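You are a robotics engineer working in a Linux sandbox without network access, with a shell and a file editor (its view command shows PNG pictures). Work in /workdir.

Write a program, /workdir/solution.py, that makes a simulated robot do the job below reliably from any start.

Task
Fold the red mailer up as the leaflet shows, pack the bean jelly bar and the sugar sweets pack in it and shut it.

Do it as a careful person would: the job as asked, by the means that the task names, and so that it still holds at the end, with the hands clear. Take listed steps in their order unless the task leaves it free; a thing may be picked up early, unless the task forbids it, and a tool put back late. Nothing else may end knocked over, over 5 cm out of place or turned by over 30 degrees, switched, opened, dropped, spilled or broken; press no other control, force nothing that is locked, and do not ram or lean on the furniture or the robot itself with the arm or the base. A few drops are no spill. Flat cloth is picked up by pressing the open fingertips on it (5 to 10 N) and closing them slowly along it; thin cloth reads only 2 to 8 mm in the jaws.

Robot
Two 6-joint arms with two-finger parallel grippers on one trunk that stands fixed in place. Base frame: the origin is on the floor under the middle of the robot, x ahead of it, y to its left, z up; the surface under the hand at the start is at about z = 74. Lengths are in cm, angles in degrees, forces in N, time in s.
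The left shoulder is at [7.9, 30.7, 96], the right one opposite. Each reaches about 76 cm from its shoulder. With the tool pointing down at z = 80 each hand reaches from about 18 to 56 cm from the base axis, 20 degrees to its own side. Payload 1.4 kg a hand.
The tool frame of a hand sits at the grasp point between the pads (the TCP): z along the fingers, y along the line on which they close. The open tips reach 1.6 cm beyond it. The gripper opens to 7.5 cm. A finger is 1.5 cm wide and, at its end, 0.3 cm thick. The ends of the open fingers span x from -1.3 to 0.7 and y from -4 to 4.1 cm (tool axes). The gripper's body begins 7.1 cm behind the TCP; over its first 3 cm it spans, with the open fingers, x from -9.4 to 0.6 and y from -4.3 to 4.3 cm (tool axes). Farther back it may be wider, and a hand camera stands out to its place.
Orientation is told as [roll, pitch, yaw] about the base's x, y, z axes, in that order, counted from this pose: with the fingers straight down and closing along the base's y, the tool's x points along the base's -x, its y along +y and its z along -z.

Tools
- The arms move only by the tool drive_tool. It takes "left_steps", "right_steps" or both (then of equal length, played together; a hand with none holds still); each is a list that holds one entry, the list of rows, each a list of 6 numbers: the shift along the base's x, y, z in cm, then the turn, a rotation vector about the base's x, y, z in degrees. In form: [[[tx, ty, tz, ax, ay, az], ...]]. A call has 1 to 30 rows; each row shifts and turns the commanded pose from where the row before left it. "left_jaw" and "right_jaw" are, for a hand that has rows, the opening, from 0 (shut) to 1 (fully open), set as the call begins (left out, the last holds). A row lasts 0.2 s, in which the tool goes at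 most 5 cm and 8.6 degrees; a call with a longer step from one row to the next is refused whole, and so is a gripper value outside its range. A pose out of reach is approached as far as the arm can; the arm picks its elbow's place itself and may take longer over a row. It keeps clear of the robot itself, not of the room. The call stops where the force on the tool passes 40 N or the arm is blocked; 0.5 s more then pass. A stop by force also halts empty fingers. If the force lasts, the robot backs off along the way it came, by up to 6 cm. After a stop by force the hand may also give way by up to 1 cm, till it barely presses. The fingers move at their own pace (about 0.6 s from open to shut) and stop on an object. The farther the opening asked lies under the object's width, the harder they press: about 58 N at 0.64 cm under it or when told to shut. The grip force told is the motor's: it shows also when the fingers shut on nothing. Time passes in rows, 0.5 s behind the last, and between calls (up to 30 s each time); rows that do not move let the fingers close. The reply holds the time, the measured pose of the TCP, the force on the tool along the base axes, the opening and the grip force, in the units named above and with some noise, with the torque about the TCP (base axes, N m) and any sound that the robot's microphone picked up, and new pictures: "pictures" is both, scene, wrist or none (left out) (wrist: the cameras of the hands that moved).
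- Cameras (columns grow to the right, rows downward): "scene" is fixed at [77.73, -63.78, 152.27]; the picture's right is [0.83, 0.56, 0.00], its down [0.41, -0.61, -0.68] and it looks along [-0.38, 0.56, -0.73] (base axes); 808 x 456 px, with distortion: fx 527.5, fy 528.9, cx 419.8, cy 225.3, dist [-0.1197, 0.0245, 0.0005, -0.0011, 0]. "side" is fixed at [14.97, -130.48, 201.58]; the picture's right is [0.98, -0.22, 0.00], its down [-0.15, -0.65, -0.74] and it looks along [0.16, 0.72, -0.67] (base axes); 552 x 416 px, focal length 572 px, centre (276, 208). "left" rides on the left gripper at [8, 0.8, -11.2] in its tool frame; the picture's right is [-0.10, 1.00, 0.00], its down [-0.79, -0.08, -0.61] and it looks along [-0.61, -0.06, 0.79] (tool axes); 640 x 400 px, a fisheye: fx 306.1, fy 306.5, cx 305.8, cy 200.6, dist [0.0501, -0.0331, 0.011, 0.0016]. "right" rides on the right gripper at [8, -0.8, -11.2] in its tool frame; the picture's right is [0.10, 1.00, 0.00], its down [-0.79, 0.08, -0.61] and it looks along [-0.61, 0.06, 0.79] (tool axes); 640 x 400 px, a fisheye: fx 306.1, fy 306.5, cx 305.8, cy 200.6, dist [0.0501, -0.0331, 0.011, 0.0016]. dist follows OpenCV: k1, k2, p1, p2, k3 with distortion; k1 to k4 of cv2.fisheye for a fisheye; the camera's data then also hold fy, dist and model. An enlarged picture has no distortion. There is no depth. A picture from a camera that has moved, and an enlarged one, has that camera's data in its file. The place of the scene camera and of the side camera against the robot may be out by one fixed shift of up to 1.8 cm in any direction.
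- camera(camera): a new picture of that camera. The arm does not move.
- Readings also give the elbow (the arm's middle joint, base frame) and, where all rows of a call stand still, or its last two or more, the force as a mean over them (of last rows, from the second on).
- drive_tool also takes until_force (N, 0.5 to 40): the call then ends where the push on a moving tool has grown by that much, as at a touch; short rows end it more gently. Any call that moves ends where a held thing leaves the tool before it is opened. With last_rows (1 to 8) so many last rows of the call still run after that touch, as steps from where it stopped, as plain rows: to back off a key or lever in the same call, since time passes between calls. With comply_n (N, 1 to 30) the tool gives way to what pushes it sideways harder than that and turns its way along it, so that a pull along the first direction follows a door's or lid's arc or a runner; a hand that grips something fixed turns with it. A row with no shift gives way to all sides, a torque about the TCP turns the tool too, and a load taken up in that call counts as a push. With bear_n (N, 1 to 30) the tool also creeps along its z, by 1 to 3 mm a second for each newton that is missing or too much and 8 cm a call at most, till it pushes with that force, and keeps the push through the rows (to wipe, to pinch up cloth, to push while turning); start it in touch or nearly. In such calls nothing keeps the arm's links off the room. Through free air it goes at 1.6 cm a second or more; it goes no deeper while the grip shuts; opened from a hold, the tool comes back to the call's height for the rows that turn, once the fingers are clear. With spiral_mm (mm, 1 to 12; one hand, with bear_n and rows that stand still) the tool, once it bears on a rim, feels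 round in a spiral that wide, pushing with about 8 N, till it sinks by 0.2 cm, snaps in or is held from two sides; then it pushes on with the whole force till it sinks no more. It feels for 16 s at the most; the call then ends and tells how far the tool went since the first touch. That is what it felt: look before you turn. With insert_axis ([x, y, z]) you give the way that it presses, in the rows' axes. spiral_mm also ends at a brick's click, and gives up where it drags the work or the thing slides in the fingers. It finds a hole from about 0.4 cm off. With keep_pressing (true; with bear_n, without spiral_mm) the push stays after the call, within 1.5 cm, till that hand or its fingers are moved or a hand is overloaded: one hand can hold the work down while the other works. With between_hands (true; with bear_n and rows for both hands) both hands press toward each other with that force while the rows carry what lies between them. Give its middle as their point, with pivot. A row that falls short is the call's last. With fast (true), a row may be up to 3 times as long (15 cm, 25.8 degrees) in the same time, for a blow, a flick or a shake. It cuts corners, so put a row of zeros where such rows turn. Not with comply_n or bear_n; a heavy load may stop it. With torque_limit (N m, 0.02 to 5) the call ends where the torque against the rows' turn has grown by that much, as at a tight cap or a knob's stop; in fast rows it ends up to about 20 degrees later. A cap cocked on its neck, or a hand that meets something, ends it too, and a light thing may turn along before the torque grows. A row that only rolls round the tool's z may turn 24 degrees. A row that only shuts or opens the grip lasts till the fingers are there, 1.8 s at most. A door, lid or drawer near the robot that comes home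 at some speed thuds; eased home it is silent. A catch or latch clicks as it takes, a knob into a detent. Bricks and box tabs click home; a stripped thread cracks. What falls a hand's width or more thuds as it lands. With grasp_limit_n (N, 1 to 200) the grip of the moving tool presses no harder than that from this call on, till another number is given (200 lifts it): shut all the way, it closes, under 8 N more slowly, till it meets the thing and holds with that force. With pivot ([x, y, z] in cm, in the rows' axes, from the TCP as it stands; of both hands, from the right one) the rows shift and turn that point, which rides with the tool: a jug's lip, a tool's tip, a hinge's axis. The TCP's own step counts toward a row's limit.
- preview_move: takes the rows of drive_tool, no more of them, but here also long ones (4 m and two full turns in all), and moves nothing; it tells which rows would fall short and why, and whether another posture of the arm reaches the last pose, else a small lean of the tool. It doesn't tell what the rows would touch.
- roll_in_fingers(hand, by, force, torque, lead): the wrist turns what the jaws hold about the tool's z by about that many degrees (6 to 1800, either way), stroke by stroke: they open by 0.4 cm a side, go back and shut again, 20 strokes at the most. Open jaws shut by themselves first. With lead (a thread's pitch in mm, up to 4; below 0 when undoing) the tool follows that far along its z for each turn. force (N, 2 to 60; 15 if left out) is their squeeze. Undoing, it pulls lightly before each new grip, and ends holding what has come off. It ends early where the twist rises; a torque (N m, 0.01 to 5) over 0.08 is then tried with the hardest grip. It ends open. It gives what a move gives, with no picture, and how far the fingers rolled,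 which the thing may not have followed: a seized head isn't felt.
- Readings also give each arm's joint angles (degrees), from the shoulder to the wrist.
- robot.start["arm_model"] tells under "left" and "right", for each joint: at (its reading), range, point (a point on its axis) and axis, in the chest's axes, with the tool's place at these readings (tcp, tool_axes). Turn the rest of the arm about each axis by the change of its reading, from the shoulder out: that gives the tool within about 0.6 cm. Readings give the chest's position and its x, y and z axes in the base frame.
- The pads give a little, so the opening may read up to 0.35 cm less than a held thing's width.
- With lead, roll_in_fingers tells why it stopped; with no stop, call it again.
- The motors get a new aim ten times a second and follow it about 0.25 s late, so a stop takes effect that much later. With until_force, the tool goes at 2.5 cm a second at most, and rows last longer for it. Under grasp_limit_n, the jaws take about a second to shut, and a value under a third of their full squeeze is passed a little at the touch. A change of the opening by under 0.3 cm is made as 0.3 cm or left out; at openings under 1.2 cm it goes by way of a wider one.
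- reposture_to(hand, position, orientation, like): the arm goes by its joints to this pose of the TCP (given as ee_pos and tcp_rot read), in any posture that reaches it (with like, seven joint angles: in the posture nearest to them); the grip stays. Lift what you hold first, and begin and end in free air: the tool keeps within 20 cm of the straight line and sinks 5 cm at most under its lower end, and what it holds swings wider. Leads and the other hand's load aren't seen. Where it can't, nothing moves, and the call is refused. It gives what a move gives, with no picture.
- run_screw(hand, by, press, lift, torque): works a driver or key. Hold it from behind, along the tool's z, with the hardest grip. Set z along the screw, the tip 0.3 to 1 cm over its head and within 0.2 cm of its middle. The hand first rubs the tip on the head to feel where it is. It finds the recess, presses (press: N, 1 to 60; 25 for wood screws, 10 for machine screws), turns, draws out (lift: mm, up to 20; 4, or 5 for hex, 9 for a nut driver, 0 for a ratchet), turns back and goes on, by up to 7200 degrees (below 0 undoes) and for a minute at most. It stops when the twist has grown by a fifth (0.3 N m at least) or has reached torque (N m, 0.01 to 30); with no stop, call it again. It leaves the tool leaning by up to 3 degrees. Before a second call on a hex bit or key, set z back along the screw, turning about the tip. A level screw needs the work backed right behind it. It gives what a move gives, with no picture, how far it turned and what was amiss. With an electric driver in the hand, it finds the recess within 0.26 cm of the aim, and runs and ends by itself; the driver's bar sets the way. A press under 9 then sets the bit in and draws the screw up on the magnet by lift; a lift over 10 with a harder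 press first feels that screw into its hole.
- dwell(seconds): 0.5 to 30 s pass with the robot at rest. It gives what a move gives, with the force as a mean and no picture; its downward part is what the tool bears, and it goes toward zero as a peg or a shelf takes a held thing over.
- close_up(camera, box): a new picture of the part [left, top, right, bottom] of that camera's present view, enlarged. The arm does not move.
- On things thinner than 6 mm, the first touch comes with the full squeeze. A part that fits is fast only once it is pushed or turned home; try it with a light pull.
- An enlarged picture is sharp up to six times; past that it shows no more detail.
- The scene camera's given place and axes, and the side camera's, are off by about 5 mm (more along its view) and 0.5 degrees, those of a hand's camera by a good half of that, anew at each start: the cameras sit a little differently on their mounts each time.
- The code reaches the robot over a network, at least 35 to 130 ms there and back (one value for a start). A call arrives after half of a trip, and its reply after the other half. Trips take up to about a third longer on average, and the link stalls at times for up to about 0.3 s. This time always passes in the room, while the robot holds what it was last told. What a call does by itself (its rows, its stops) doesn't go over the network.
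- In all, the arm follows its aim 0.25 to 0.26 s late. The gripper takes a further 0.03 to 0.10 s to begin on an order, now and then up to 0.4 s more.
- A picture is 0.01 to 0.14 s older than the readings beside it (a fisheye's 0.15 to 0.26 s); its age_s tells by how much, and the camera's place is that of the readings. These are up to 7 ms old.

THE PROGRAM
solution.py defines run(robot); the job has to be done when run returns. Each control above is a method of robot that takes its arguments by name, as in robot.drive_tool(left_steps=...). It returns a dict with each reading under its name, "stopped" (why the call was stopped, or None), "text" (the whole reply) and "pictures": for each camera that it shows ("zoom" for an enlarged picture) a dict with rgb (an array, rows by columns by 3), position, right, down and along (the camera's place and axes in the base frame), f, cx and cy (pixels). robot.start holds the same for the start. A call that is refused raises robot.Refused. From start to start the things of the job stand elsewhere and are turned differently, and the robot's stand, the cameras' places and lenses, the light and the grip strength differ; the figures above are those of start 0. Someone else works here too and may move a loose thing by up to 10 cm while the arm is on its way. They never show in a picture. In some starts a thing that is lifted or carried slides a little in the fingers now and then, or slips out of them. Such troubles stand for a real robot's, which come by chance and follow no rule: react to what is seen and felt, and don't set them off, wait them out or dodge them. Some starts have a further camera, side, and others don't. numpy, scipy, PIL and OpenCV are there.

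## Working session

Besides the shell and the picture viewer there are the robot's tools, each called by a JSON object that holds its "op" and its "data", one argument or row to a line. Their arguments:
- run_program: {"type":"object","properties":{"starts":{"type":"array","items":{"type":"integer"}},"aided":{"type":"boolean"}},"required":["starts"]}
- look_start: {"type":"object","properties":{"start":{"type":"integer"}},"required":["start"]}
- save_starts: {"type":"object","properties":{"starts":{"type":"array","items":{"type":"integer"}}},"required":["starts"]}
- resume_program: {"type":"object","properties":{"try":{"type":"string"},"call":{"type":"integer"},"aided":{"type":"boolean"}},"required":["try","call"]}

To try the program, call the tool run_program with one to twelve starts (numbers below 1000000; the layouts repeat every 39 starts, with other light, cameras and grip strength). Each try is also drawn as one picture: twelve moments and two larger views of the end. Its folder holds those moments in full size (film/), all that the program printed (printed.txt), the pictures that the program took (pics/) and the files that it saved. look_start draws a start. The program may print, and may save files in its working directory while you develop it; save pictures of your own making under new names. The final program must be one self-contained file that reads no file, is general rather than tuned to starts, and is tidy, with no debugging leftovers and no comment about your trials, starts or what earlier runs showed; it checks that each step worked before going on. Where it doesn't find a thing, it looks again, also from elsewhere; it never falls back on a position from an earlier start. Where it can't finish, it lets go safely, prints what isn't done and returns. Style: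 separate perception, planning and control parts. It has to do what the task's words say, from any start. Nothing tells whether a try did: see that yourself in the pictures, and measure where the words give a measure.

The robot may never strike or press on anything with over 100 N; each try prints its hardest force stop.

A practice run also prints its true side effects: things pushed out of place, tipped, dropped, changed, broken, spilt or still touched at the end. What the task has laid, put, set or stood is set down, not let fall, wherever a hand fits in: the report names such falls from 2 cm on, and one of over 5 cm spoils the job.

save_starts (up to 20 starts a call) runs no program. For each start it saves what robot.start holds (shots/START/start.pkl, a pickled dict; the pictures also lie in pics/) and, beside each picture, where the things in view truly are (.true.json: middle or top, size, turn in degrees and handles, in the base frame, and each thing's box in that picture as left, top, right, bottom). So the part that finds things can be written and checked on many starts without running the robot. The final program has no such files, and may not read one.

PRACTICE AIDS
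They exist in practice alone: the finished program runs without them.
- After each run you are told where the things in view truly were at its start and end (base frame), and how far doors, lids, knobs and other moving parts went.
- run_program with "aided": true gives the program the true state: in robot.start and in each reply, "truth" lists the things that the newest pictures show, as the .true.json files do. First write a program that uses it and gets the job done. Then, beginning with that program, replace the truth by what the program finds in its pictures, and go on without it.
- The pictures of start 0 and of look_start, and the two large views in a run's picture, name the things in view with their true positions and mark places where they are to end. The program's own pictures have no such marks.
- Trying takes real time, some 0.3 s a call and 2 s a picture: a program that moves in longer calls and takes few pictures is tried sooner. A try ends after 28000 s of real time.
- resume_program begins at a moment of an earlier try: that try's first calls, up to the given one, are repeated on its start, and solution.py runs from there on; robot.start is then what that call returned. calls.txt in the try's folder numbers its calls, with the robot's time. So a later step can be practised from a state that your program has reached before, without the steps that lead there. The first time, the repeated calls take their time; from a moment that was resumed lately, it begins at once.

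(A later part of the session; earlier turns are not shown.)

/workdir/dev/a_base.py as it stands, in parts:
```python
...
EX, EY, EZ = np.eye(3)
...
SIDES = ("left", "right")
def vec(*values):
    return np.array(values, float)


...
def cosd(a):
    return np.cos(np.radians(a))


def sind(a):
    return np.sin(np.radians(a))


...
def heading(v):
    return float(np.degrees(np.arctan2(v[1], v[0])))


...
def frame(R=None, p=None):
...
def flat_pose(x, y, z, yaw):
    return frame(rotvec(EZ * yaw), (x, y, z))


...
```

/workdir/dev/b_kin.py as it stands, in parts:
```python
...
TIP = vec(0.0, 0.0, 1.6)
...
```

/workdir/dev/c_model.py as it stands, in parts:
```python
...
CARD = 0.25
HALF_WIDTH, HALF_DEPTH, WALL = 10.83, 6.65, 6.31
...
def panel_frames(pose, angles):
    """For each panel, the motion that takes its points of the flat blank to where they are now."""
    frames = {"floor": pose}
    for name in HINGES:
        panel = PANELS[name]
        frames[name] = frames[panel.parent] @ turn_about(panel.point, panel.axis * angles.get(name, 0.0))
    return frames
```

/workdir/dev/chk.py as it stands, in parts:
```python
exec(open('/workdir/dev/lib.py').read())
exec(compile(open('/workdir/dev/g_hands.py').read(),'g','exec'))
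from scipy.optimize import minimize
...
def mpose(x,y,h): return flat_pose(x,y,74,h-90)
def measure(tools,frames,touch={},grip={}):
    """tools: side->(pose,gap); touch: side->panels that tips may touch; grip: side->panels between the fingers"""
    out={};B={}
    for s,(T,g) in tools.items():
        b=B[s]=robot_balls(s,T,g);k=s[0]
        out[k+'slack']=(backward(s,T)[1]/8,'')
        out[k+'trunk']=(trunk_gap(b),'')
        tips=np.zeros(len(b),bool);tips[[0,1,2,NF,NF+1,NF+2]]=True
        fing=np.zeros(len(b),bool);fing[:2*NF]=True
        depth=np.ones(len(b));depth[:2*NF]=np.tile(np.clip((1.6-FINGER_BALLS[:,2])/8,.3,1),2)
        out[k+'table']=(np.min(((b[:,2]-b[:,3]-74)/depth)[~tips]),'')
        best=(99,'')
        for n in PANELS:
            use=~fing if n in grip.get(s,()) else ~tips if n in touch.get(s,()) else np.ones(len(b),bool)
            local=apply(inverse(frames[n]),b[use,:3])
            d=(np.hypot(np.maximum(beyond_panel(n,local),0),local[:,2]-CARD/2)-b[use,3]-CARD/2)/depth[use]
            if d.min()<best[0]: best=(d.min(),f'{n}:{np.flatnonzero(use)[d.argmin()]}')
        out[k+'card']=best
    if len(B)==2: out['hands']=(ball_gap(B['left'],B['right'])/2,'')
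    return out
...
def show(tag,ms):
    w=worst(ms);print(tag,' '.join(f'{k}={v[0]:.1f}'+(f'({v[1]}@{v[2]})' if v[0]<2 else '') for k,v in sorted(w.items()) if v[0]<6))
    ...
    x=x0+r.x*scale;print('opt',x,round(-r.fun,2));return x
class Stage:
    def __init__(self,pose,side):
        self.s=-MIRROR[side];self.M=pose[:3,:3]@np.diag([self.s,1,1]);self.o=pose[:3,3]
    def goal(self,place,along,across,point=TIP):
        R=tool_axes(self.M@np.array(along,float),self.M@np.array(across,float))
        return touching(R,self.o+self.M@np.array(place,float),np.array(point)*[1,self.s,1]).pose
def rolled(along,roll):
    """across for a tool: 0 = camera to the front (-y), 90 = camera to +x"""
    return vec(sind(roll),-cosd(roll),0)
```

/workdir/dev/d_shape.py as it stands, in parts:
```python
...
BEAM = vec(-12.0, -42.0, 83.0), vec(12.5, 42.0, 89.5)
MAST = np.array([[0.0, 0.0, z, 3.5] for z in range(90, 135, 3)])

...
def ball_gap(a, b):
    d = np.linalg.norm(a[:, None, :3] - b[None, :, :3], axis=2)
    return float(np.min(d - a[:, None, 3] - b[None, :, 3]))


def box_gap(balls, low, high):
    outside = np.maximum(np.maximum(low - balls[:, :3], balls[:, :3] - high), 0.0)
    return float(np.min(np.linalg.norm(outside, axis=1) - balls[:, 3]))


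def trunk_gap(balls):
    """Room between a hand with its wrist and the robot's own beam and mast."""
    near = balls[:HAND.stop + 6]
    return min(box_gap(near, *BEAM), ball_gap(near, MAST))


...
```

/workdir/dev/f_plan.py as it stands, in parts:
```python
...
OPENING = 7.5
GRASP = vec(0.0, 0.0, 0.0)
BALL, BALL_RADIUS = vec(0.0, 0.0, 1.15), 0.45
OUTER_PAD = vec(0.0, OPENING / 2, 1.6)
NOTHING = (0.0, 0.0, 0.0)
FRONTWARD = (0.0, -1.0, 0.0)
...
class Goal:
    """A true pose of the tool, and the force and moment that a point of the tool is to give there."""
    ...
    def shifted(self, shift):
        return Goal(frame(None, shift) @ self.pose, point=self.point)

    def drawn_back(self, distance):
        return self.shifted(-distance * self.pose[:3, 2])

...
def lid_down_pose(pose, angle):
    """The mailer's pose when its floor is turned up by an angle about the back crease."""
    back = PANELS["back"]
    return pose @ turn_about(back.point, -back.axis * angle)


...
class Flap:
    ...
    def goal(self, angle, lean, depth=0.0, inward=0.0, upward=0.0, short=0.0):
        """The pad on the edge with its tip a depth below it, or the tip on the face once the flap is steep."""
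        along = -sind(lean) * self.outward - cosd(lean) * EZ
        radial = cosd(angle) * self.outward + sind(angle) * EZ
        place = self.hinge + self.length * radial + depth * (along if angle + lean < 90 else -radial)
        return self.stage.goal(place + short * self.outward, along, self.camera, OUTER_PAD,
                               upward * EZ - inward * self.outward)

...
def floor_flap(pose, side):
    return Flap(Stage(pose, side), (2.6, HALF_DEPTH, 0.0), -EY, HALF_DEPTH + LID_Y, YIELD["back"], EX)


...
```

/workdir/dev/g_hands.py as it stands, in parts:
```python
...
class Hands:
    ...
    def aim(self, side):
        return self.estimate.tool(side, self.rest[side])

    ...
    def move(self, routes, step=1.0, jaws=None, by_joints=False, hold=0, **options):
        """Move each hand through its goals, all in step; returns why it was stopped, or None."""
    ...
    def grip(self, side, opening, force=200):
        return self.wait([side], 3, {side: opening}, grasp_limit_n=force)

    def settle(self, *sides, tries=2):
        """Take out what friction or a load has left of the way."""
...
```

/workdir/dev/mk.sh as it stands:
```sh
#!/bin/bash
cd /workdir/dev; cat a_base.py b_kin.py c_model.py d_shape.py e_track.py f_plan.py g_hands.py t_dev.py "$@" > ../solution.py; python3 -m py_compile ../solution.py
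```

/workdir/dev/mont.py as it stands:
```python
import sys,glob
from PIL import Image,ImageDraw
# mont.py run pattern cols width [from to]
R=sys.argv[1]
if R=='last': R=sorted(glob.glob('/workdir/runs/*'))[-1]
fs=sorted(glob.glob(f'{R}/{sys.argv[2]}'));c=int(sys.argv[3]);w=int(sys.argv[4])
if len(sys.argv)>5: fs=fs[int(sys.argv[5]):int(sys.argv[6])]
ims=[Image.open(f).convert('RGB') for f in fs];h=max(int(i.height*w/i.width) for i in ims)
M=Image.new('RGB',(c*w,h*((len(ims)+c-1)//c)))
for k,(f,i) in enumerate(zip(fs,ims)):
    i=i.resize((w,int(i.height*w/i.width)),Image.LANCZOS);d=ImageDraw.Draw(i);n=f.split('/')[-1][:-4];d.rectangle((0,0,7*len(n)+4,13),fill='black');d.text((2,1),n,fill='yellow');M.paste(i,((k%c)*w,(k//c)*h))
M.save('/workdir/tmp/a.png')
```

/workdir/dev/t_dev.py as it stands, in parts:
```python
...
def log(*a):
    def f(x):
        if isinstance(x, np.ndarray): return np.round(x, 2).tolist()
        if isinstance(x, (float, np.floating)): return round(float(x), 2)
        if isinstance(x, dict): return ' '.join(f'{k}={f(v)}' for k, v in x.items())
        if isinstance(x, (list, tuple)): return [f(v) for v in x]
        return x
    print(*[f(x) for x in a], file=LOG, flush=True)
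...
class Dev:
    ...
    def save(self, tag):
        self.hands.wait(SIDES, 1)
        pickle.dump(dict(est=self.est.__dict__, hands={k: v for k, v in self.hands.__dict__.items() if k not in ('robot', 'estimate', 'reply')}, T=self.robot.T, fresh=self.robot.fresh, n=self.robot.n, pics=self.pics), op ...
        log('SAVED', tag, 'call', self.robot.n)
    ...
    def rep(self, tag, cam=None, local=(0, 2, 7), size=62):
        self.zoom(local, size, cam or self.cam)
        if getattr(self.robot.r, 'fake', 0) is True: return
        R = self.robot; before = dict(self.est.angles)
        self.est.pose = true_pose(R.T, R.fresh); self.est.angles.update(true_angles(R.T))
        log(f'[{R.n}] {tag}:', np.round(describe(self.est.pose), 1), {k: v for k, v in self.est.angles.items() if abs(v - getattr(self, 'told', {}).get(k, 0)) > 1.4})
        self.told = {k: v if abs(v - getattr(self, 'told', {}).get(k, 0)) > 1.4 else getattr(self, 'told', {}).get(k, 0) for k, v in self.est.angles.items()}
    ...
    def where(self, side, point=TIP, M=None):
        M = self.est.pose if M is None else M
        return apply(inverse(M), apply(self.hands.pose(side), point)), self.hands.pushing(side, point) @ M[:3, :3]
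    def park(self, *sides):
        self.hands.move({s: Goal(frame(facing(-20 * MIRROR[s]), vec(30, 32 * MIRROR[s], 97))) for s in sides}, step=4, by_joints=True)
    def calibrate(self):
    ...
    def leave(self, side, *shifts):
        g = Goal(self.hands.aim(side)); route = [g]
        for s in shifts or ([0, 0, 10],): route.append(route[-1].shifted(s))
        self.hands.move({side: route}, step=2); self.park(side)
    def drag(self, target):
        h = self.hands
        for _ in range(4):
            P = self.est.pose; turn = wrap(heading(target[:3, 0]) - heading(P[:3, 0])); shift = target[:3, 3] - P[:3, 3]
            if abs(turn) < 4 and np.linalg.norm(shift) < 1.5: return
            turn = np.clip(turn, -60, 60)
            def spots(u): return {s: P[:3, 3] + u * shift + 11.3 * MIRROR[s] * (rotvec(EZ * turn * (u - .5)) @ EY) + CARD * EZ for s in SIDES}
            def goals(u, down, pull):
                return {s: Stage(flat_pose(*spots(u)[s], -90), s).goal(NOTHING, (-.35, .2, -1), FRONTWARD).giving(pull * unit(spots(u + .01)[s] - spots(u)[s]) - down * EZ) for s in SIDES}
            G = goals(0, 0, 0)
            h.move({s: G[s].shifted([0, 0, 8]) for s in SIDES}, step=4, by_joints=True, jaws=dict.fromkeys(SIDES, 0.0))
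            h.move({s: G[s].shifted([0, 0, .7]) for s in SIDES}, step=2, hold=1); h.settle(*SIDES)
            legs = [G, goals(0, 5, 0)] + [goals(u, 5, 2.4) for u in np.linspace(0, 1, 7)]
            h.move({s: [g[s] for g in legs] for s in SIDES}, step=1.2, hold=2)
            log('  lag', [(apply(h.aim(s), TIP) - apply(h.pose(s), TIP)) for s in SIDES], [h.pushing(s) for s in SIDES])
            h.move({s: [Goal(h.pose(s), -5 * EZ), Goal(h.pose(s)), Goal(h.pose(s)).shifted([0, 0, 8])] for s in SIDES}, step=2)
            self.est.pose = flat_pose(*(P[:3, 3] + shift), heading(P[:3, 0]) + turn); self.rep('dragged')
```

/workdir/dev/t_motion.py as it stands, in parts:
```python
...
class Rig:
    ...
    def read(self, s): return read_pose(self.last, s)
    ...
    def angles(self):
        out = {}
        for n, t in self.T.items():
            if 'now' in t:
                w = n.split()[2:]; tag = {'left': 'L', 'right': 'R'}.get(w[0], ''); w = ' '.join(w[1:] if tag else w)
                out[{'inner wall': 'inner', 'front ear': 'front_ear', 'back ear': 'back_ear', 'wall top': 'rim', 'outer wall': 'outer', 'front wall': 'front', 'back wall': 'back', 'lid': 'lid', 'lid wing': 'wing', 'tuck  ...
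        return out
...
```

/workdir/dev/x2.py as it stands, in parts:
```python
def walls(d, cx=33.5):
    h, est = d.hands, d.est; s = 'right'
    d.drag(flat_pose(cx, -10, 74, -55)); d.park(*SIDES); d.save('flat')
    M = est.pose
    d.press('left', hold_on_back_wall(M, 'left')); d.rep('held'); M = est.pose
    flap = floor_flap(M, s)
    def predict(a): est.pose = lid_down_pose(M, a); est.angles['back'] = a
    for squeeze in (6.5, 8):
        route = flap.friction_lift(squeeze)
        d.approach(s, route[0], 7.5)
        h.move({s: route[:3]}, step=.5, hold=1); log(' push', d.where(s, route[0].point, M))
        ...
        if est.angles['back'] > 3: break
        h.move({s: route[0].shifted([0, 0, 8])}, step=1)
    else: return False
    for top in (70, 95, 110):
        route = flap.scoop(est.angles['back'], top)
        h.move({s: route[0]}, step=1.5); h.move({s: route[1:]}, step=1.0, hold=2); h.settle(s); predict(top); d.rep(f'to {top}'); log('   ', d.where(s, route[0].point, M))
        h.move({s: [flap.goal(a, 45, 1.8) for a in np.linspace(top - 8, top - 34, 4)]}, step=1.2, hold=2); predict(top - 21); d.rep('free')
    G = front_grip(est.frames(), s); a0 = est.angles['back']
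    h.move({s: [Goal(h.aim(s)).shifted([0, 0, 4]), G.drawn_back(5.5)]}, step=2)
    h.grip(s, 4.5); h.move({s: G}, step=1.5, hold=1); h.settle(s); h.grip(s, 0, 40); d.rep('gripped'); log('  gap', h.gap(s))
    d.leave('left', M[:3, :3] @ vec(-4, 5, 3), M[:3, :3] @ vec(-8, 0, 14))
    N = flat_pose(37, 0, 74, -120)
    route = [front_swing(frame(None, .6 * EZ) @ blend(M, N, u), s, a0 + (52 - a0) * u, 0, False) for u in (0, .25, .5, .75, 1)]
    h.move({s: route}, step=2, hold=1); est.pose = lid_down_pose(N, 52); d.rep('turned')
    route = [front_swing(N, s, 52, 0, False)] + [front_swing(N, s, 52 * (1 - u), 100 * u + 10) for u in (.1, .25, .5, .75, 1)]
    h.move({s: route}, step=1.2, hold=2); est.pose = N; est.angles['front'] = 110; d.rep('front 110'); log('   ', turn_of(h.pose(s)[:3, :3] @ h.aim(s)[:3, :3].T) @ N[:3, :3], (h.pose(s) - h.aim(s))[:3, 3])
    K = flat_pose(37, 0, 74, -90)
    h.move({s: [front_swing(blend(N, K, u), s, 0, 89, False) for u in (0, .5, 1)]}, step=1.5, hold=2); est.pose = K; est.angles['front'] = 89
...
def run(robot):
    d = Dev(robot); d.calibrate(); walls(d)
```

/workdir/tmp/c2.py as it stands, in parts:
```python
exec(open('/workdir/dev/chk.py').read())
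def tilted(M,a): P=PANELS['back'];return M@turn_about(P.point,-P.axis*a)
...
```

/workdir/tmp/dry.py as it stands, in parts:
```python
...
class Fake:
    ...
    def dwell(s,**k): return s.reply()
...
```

```bash
cd /workdir; python3 - <<'E'
s=open('dev/d_shape.py').read()
s=s.replace("MAST = np","FOOTING = vec(-12.0, -45.0, 60.0), vec(16.0, 45.0, 84.0)\nMAST = np")
s=s.replace("return min(box_gap(near, *BEAM), ball_gap(near, MAST))","return min(box_gap(near, *BEAM), box_gap(near, *FOOTING), ball_gap(near, MAST))")
open('dev/d_shape.py','w').write(s)
s=open('dev/chk.py').read()
s=s.replace("exec(compile(open('/workdir/dev/g_hands.py').read(),'g','exec'))","for _f in ['f_plan','g_hands']: exec(compile(open(f'/workdir/dev/{_f}.py').read(),_f,'exec'))")
s=s.replace("(trunk_gap(b),'')","(trunk_gap(b)-1.5,'')")
s=s[:s.index('class Stage')]+"def rolled(along,roll): return vec(sind(roll),-cosd(roll),0)\n"
open('dev/chk.py','w').write(s)
E
cat > tmp/c1.py <<'E'
exec(open('/workdir/dev/chk.py').read())
def op1(h,y0,cam,px=2.6,cs=(35,41),hold=(4,.8,.68)):
    ms=[]
    for cx in cs:
        M=mpose(cx,y0,h);H=Stage(M,'left').goal((hold[0],12,CARD),(-hold[1],-hold[2],-1),(1,-.14,0)).pose
        F=floor_flap(M,'right');F.camera=cam*EX;F.hinge[0]=px
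        for a,lean,dp,sh in ((0,8,0,1.2),(8,15,1.8,3),(20,15,1.8,3),(45,28,1.8,0),(70,45,1.8,0),(90,45,1.8,0),(112,45,1.8,0),(90,0,0,0)):
            fr=panel_frames(lid_down_pose(M,a),dict(back=a))
            T=F.goal(a,lean,dp,short=sh).pose
            if cam<0: T=T@frame(None,(0,7.5,0))
            if not lean: T=Stage(fr['front'],'right').goal((px+.5,-10.9,0),EY,cam*EX,GRASP).pose
            ms.append(measure({'left':(H,0),'right':(T,7.5 if lean else 4)},fr,{'left':['back','lid'],'right':[]},{'right':['front','floor']}))
    return ms
for cam in (1,-1):
  for h in (35,45,55):
    for y0 in (-12,-7): show(f'{cam} h{h} y{y0}',op1(h,y0,cam))
E
python3 tmp/c1.py
```

```text
1 h35 y-12 hands=3.0 lcard=2.4 lslack=2.5 ltable=3.7 rcard=4.1 rslack=1.2(@15) rtable=6.0 rtrunk=-2.0(@1)
1 h35 y-7 hands=2.9 lcard=2.4 lslack=3.2 ltable=3.7 rcard=4.1 rslack=0.2(@15) rtable=6.0 rtrunk=-2.0(@1)
1 h45 y-12 hands=2.9 lcard=2.4 lslack=5.8 ltable=3.7 rcard=4.1 rslack=0.4(@9) rtable=6.0 rtrunk=-0.7(@1)
1 h45 y-7 hands=2.9 lcard=2.4 lslack=5.7 ltable=3.7 rcard=4.1 rslack=0.4(@15) rtable=6.0 rtrunk=-0.7(@1)
1 h55 y-12 hands=3.1 lcard=2.4 ltable=3.7 rcard=4.1 rslack=-1.6(@9) rtable=6.0 rtrunk=1.2(@1)
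1 h55 y-7 hands=2.9 lcard=2.4 ltable=3.7 rcard=4.1 rslack=-0.3(@9) rtable=6.0 rtrunk=1.2(@1)
-1 h35 y-12 hands=3.2 lcard=2.4 lslack=2.5 ltable=3.7 rcard=3.6 rslack=0.7(@15) rtable=6.0 rtrunk=2.1
-1 h35 y-7 hands=3.2 lcard=2.4 lslack=3.2 ltable=3.7 rcard=3.6 rslack=-0.3(@15) rtable=6.0 rtrunk=2.1
-1 h45 y-12 hands=3.2 lcard=2.4 lslack=5.8 ltable=3.7 rcard=3.6 rslack=0.3(@15) rtable=6.0 rtrunk=2.6
-1 h45 y-7 hands=3.2 lcard=2.4 lslack=5.7 ltable=3.7 rcard=3.6 rslack=-1.3(@15) rtable=6.0 rtrunk=2.6
-1 h55 y-12 hands=3.2 lcard=2.4 ltable=3.7 rcard=3.6 rslack=-0.0(@15) rtable=6.0 rtrunk=3.5
-1 h55 y-7 hands=3.2 lcard=2.4 ltable=3.7 rcard=3.6 rslack=-1.3(@15) rtable=6.0 rtrunk=3.5
```

```bash
cd /workdir/dev; python3 - <<'E'
s=open('f_plan.py').read()
s=s.replace('''        return self.stage.goal(place + short * self.outward, along, self.camera, OUTER_PAD,
                               upward * EZ - inward * self.outward)''','''        pad = TIP + EY * OPENING / 2 * np.sign(np.cross(along, self.camera) @ self.outward)
        return self.stage.goal(place + short * self.outward, along, self.camera, pad,
                               upward * EZ - inward * self.outward)''')
s=s.replace('YIELD["back"], EX)','YIELD["back"], -EX)').replace("OUTER_PAD = vec(0.0, OPENING / 2, 1.6)\n","")
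open('f_plan.py','w').write(s)
s=open('t_dev.py').read()
s=s.replace("            turn = np.clip(turn, -60, 60)\n","            turn = np.clip(turn + np.clip(2 * turn, -7, 7), -60, 60)\n")
s=s.replace("if abs(turn) < 4 and","if abs(turn) < 5 and")
s=s.replace("            log('  lag'","            if 0: log('  lag'")
open('t_dev.py','w').write(s)
s=open('x2.py').read()
s=s.replace("cx=33.5","cx=35").replace("flat_pose(cx, -10, 74, -55)); d.park(*SIDES); d.save('flat')","flat_pose(cx, -11, 74, -55)); d.park(*SIDES)")
s=s.replace("d = Dev(robot); d.calibrate(); walls(d)","d = Dev(robot, SAVED); walls(d)")
s=s.replace("    h.move({s: [Goal(h.aim(s)).shifted([0, 0, 4]), G.drawn_back(5.5)]}, step=2)\n    h.grip(s, 4.5);","    d.leave(s, M[:3, :3] @ vec(3, -4, 5)); h.move({s: G.drawn_back(6)}, step=4, by_joints=True, jaws={s: 4.5}); d.save('up');")
s="SAVED = None if os.getcwd().endswith('tmp') else '/workdir/runs/019_start0/flat.pkl'\n"+s
open('x2.py','w').write(s)
E
./mk.sh x2.py; python3 ../tmp/dry.py 0
```

```text
2 {'ltrunk': 0.9, 'rtrunk': 0.6} ['move:836', 'drag:1022', 'walls:1029', 'run:1061']
54 {'lcard': -1.5} ['move:836', 'leave:1008', 'walls:1050', 'run:1061']
calls 66 rows 515
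```

```bash
cd /workdir/dev; sed -i 's/goal(NOTHING, (-.35, .2, -1), FRONTWARD)/goal(NOTHING, (-.3, .1, -1), (.8, -.6, 0))/' t_dev.py; ./mk.sh x2.py; python3 ../tmp/dry.py 0
```

```text
54 {'lcard': -1.5} ['move:836', 'leave:1008', 'walls:1050', 'run:1061']
calls 66 rows 511
```

{"op": "resume_program", "data": {
  "try": "019_start0",
  "call": 57,
  "aided": true
}}

```text
start 0: the program ran to its end; ended at 212 s after 62 calls; force stops 0; side effects: none; picture: runs/022_start0/film.png
truly, at the start (base frame, cm): red mailer middle [33.7, -12.4, 74.1], turned -80.0 degrees; bean jelly bar middle [48.9, 19.3, 74.9], turned 72.0 degrees; red mailer inside top [34.1, -12.3, 74.3], turned -80.0 degrees; sugar sweets pack middle [55.3, -33.0, 74.9], turned 94.0 degrees; red mailer right inner wall middle [37.3, -33.0, 74.1], turned to 0.0 degrees (shut 90.0, open 0.0); red mailer right front ear middle [26.5, -27.4, 74.1], turned to -0.0 degrees (shut 90.0, open 0.0); red mailer right wall top middle [36.7, -29.6, 74.1], turned to 0.0 degrees (shut 90.0, open 0.0); red mailer right outer wall middle [36.1, -26.2, 74.1], turned to 0.0 degrees (shut 90.0, open 0.0); red mailer left inner wall middle [30.0, 8.2, 74.1], turned to 0.0 degrees (shut 90.0, open 0.0); red mailer left wall top middle [30.6, 4.8, 74.1], turned to 0.0 degrees (shut 90.0, open 0.0); red mailer right back ear middle [45.5, -24.0, 74.1], turned to 0.0 degrees (shut 90.0, open 0.0); red mailer left outer wall middle [31.2, 1.4, 74.1], turned to 0.0 degrees (shut 90.0, open 0.0); red mailer left back ear middle [40.9, 2.5, 74.1], turned to 0.0 degrees (shut 90.0, open 0.0); red mailer front wall middle [24.0, -14.1, 74.1], turned to 0.0 degrees (shut 90.0, open 0.0)
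truly, at the end (base frame, cm): red mailer middle [34.1, -10.6, 74.2], turned -59.0 degrees; bean jelly bar middle [47.7, 21.3, 74.9], turned 59.0 degrees; red mailer inside top [34.5, -10.4, 74.3], turned -59.0 degrees; sugar sweets pack middle [55.3, -33.0, 74.9], turned 94.0 degrees; red mailer right front ear middle [32.8, -27.2, 74.2], turned to -0.0 degrees (shut 90.0, open 0.0); red mailer right wall top middle [43.2, -25.6, 74.2], turned to 0.0 degrees (shut 90.0, open 0.0); red mailer right outer wall middle [41.4, -22.6, 74.1], turned to -0.0 degrees (shut 90.0, open 0.0); red mailer right inner wall middle [44.9, -28.5, 74.2], turned to 0.0 degrees (shut 90.0, open 0.0); red mailer front wall middle [25.7, -15.7, 74.2], turned to 1.0 degrees (shut 90.0, open 0.0); red mailer left lid wing middle [40.8, 7.5, 83.9], turned to 0.4 degrees (shut 90.0, open 0.0); red mailer right back ear middle [48.5, -17.7, 76.4], turned to 0.0 degrees (shut 90.0, open 0.0); red mailer right lid wing middle [53.3, -13.1, 83.9], turned to 0.1 degrees (shut 90.0, open 0.0); red mailer left back ear middle [34.5, 5.4, 76.4], turned to 0.1 degrees (shut 90.0, open 0.0); red mailer left inner wall middle [23.3, 7.3, 74.2], turned to 0.0 degrees (shut 90.0, open 0.0); red mailer back wall middle [41.6, -6.1, 76.5], turned to 48.9 degrees (shut 90.0, open 0.0); red mailer lid middle [47.0, -2.8, 83.8], turned to 0.2 degrees (shut 90.0, open 0.0)
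truly, parts that move: red mailer right inner wall turns from 90 (shut) to 0 (open) degrees: 0 at the start, 0 to 0 on the way, 0 at the end; red mailer right front ear turns from 90 (shut) to 0 (open) degrees: -0 at the start, -0 to -0 on the way, -0 at the end; red mailer right wall top turns from 90 (shut) to 0 (open) degrees: 0 at the start, 0 to 0 on the way, 0 at the end; red mailer right outer wall turns from 90 (shut) to 0 (open) degrees: 0 at the start, 0 to 0 on the way, -0 at the end; red mailer left inner wall turns from 90 (shut) to 0 (open) degrees: 0 at the start, 0 to 0 on the way, 0 at the end; red mailer left wall top turns from 90 (shut) to 0 (open) degrees: 0 at the start, 0 to 0 on the way, 0 at the end; red mailer right back ear turns from 90 (shut) to 0 (open) degrees: 0 at the start, 0 to 0 on the way, 0 at the end; red mailer left outer wall turns from 90 (shut) to 0 (open) degrees: 0 at the start, -0.3 to 0.1 on the way, -0 at the end
```

```bash
cd /workdir; cat runs/022*/log.txt | cut -c1-260 | head -50; python3 dev/mont.py last 'pics/*zoom.png' 5 330 -15 99
```

```text
[64] dragged: [34.2, -10.5, 74.0, 30.7, 0.0] 
[71] held: [34.2, -10.5, 74.0, 30.7, 0.0] 
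 push [[2.9, -12.41, -0.13], [-0.78, 7.02, -6.22]]
 up [[2.81, -8.98, 11.59], [-0.15, 6.44, -0.58]]
[76] 36: [35.2, -10.0, 77.8, 31.2, 34.1] front=5.6 back=33.7
[78] free: [34.3, -10.5, 74.9, 31.2, 7.3] front=1.0 back=7.2
[84] to 70: [38.0, -8.3, 80.7, 31.2, 70.8] front=4.5 back=68.1 lid=2.7
    [[2.55, 1.08, 17.17], [0.28, 1.59, 1.28]]
[86] free: [35.3, -9.9, 78.0, 31.1, 36.0] front=1.8 back=35.6 lid=0.9
[91] to 95: [40.4, -6.8, 80.8, 31.2, 95.6] back=95.5
    [[2.7, 8.4, 17.85], [-0.09, 2.46, -0.22]]
[93] free: [37.1, -8.8, 79.9, 31.2, 60.7] back=60.3
[98] to 110: [41.9, -5.9, 80.4, 31.1, 111.4] back=111.1
    [[2.68, 13.16, 16.94], [-0.11, 2.22, -1.08]]
[100] free: [38.5, -8.0, 80.6, 31.2, 75.4] back=75.2
SAVED up call 104
[107] gripped: [36.7, -9.0, 79.7, 31.2, 56.6] back=56.2
  gap 0.0
[111] turned: [36.7, -9.1, 79.6, 31.1, 55.8] 
[113] front 110: [34.1, -10.6, 74.0, 31.2, 0.0] back=49.0
    [-1.39, -1.02, -0.03] [-0.66, -0.31, -0.69]
[118] walls: [34.1, -10.6, 74.0, 31.2, 0.0] 
SAVED walls call 119
```

View /workdir/tmp/a.png

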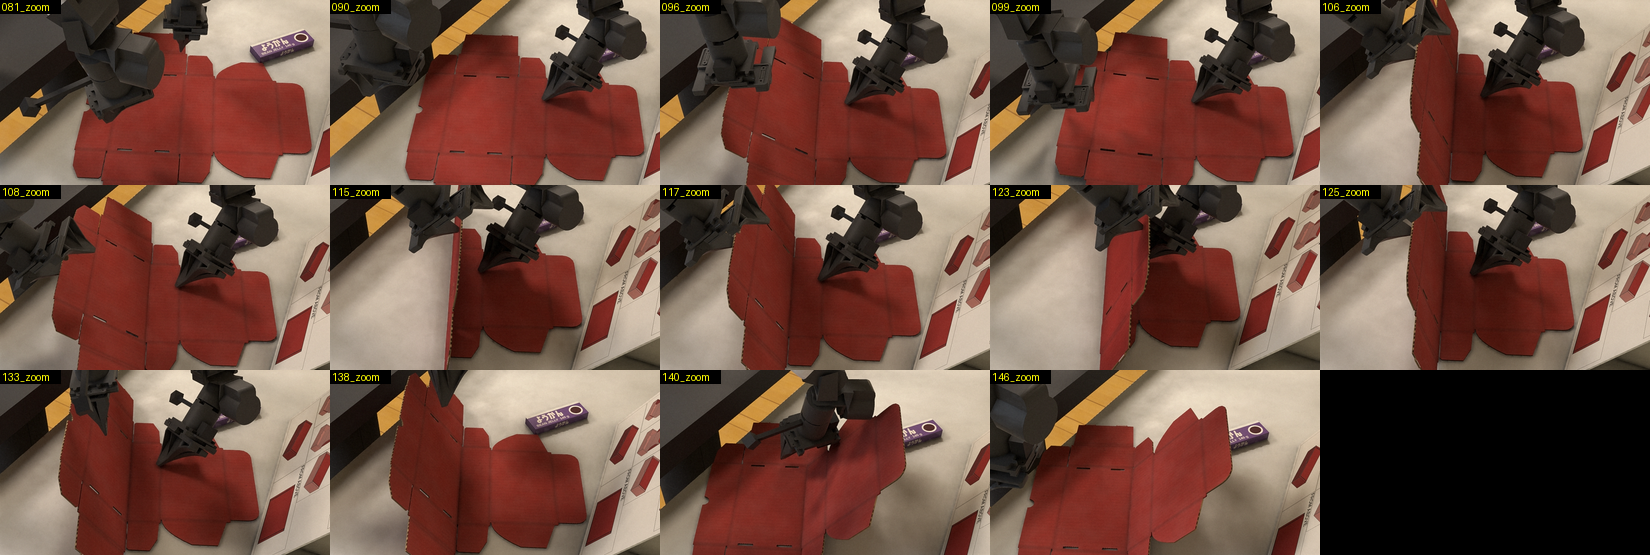

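```bash
cd /workdir/dev; cat > x4.py <<'E'
def run(robot):
    d = Dev(robot, '/workdir/runs/022_start0/up.pkl'); h, est = d.hands, d.est; s = 'right'
    d.park(s); d.rep('start')
    M = lid_down_pose(est.pose, -est.angles['back']); M = flat_pose(M[0, 3], M[1, 3], 74, heading(M[:3, 0])); flap = floor_flap(M, s)
    def tip(a, lean, steep=0., r=17.3, load=1.):
        n = vec(0, sind(a), cosd(a)); radial = vec(0, -cosd(a), sind(a)); F = 2.5 * load
        return Stage(M, s).goal(vec(2.6, HALF_DEPTH, 0) + r * radial - .45 * n, (0, sind(lean), -cosd(lean)), -EX, BALL, F * n - F * steep * radial)
    def free(top):
        h.move({s: [tip(a, 55, load=0) for a in np.arange(top - 10, top * .5 - 16, -10)]}, step=2, hold=3); d.rep('free')
    h.move({s: tip(45, 60, load=0)}, step=4, by_joints=True, jaws={s: 0})
    h.move({s: [tip(a, 55, load=(a - 50) / 60) for a in (60, 75, 90, 100, 110)]}, step=1.5, hold=2); d.rep('110'); log('   ', d.where(s, BALL, M))
    d.robot.dwell(seconds=30); log('   ', d.where(s, BALL, M)); free(110)
    d.robot.dwell(seconds=30); d.rep('later')
    h.move({s: [tip(a, 55, load=(a - 50) / 60) for a in (60, 75, 90, 100, 110)] + [tip(120, 45, 0), tip(120, 40, 1.0)]}, step=1.5, hold=2); d.rep('120'); log('   ', d.where(s, BALL, M))
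    g = Goal(h.aim('left')); h.move({'left': [g, g.shifted([0, 0, .6])]}, step=1, hold=3); d.rep('unheld'); log('   ', d.where(s, BALL, M))
    d.leave('left', M[:3, :3] @ vec(-8, 9, 3), M[:3, :3] @ vec(-8, 6, 10))
    for top in (140, 160, 176):
        h.move({s: [tip(a, 40, max(0, np.tan(np.radians(165 - a)))) for a in np.linspace(top - 18, top, 4)]}, step=1.2, hold=2); h.settle(s); d.rep(f'{top}'); log('   ', d.where(s, BALL, M))
    h.move({s: [tip(a, 45, max(0, np.tan(np.radians(min(45, 165 - a)))), load=max(0, (a - 95) / 80)) for a in np.arange(166, 60, -10)]}, step=2, hold=3); d.rep('free')
    d.robot.dwell(seconds=30); d.rep('later')
E
./mk.sh x4.py
```

```text
(no output)
```

{"op": "resume_program", "data": {
  "try": "022_start0",
  "call": 104,
  "aided": true
}}

```text
start 0: the program ran to its end; ended at 327 s after 32 calls; force stops 0; side effects: none; picture: runs/023_start0/film.png
truly, at the start (base frame, cm): red mailer middle [33.7, -12.4, 74.1], turned -80.0 degrees; bean jelly bar middle [48.9, 19.3, 74.9], turned 72.0 degrees; red mailer inside top [34.1, -12.3, 74.3], turned -80.0 degrees; sugar sweets pack middle [55.3, -33.0, 74.9], turned 94.0 degrees; red mailer right inner wall middle [37.3, -33.0, 74.1], turned to 0.0 degrees (shut 90.0, open 0.0); red mailer right front ear middle [26.5, -27.4, 74.1], turned to -0.0 degrees (shut 90.0, open 0.0); red mailer right wall top middle [36.7, -29.6, 74.1], turned to 0.0 degrees (shut 90.0, open 0.0); red mailer right outer wall middle [36.1, -26.2, 74.1], turned to 0.0 degrees (shut 90.0, open 0.0); red mailer left inner wall middle [30.0, 8.2, 74.1], turned to 0.0 degrees (shut 90.0, open 0.0); red mailer left wall top middle [30.6, 4.8, 74.1], turned to 0.0 degrees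 (shut 90.0, open 0.0); red mailer right back ear middle [45.5, -24.0, 74.1], turned to 0.0 degrees (shut 90.0, open 0.0); red mailer left outer wall middle [31.2, 1.4, 74.1], turned to 0.0 degrees (shut 90.0, open 0.0); red mailer left back ear middle [40.9, 2.5, 74.1], turned to 0.0 degrees (shut 90.0, open 0.0); red mailer front wall middle [24.0, -14.1, 74.1], turned to 0.0 degrees (shut 90.0, open 0.0)
truly, at the end (base frame, cm): red mailer middle [43.6, -5.1, 82.9], turned -57.0 degrees; bean jelly bar middle [47.7, 21.4, 74.9], turned 58.0 degrees; red mailer inside top [43.5, -5.2, 82.4], turned -57.0 degrees; sugar sweets pack middle [55.3, -33.0, 74.9], turned 94.0 degrees; red mailer front wall middle [47.3, -2.7, 91.6], turned to 0.5 degrees (shut 90.0, open 0.0); red mailer right outer wall middle [51.1, -16.9, 82.9], turned to 0.0 degrees (shut 90.0, open 0.0); red mailer back wall middle [43.4, -5.2, 75.5], turned to 90.8 degrees (shut 90.0, open 0.0); red mailer right front ear middle [54.6, -14.1, 91.5], turned to 0.0 degrees (shut 90.0, open 0.0); red mailer right wall top middle [53.0, -19.9, 82.9], turned to -0.0 degrees (shut 90.0, open 0.0); red mailer left outer wall middle [36.0, 6.7, 82.9], turned to -0.6 degrees (shut 90.0, open 0.0); red mailer right back ear middle [50.5, -16.7, 75.5], turned to -1.5 degrees (shut 90.0, open 0.0); red mailer left front ear middle [40.0, 8.6, 91.5], turned to -1.1 degrees (shut 90.0, open 0.0); red mailer right inner wall middle [54.8, -22.8, 82.9], turned to -0.0 degrees (shut 90.0, open 0.0); red mailer left inner wall middle [32.3, 12.5, 82.9], turned to 0.0 degrees (shut 90.0, open 0.0); red mailer left wall top middle [34.1, 9.6, 82.9], turned to 0.0 degrees (shut 90.0, open 0.0); red mailer left back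 ear middle [36.0, 6.1, 75.5], turned to -1.5 degrees (shut 90.0, open 0.0)
truly, parts that move: red mailer right inner wall turns from 90 (shut) to 0 (open) degrees: 0 at the start, 0 to 0 on the way, -0 at the end; red mailer right front ear turns from 90 (shut) to 0 (open) degrees: -0 at the start, -0 to -0 on the way, 0 at the end; red mailer right wall top turns from 90 (shut) to 0 (open) degrees: 0 at the start, 0 to 0 on the way, -0 at the end; red mailer right outer wall turns from 90 (shut) to 0 (open) degrees: 0 at the start, 0 to 0 on the way, 0 at the end; red mailer left inner wall turns from 90 (shut) to 0 (open) degrees: 0 at the start, 0 to 0 on the way, 0 at the end; red mailer left wall top turns from 90 (shut) to 0 (open) degrees: 0 at the start, 0 to 0 on the way, 0 at the end; red mailer right back ear turns from 90 (shut) to 0 (open) degrees: 0 at the start, -8.9 to 0 on the way, -1.5 at the end; red mailer left outer wall turns from 90 (shut) to 0 (open) degrees: 0 at the start, -0.8 to 0.3 on the way, -0.6 at the end
```

```bash
cd /workdir; cat runs/023*/log.txt | cut -c1-260 | head -50; python3 dev/mont.py last 'pics/*zoom.png' 4 330 -11 99
```

```text
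[106] start: [36.8, -9.0, 79.7, 31.2, 56.6] back=56.2
[109] 110: [41.9, -5.9, 80.4, 31.2, 110.8] back=110.5
    [[2.68, 12.27, 16.51], [-0.04, 1.61, -0.85]]
    [[2.68, 12.27, 16.51], [-0.04, 1.61, -0.85]]
[112] free: [37.1, -8.8, 79.9, 31.1, 61.2] back=60.8
[114] later: [37.0, -8.8, 79.9, 31.1, 60.1] 
[116] 120: [42.8, -5.3, 80.0, 31.1, 121.4] back=121.0
    [[2.9, 14.09, 13.79], [-0.23, 0.4, -1.23]]
[118] unheld: [42.9, -5.3, 80.0, 31.2, 121.8] lid=1.6
    [[2.89, 14.1, 13.79], [-0.22, 0.37, -1.18]]
[124] 140: [45.4, -4.0, 79.1, 32.7, 143.6] back=135.4 lid=8.2 back_earR=-1.5
    [[2.68, 19.42, 10.84], [0.02, -0.02, -1.32]]
[128] 160: [47.3, -2.8, 78.6, 32.7, 172.5] back=139.1 lid=33.4 back_earR=-5.6
    [[2.75, 23.18, 6.59], [-0.11, -0.08, -2.28]]
[132] 176: [48.5, -2.0, 77.7, 32.6, 166.2] lid=53.8 back_earR=-8.9 front_earL=-8.3
    [[2.73, 24.65, 2.58], [-0.11, -0.32, -3.32]]
[134] free: [43.5, -5.2, 82.9, 32.5, 116.9] back=90.8 back_earR=-1.5 front_earL=-1.1 back_earL=-1.5
[136] later: [43.5, -5.2, 82.9, 32.5, 116.9] 
```

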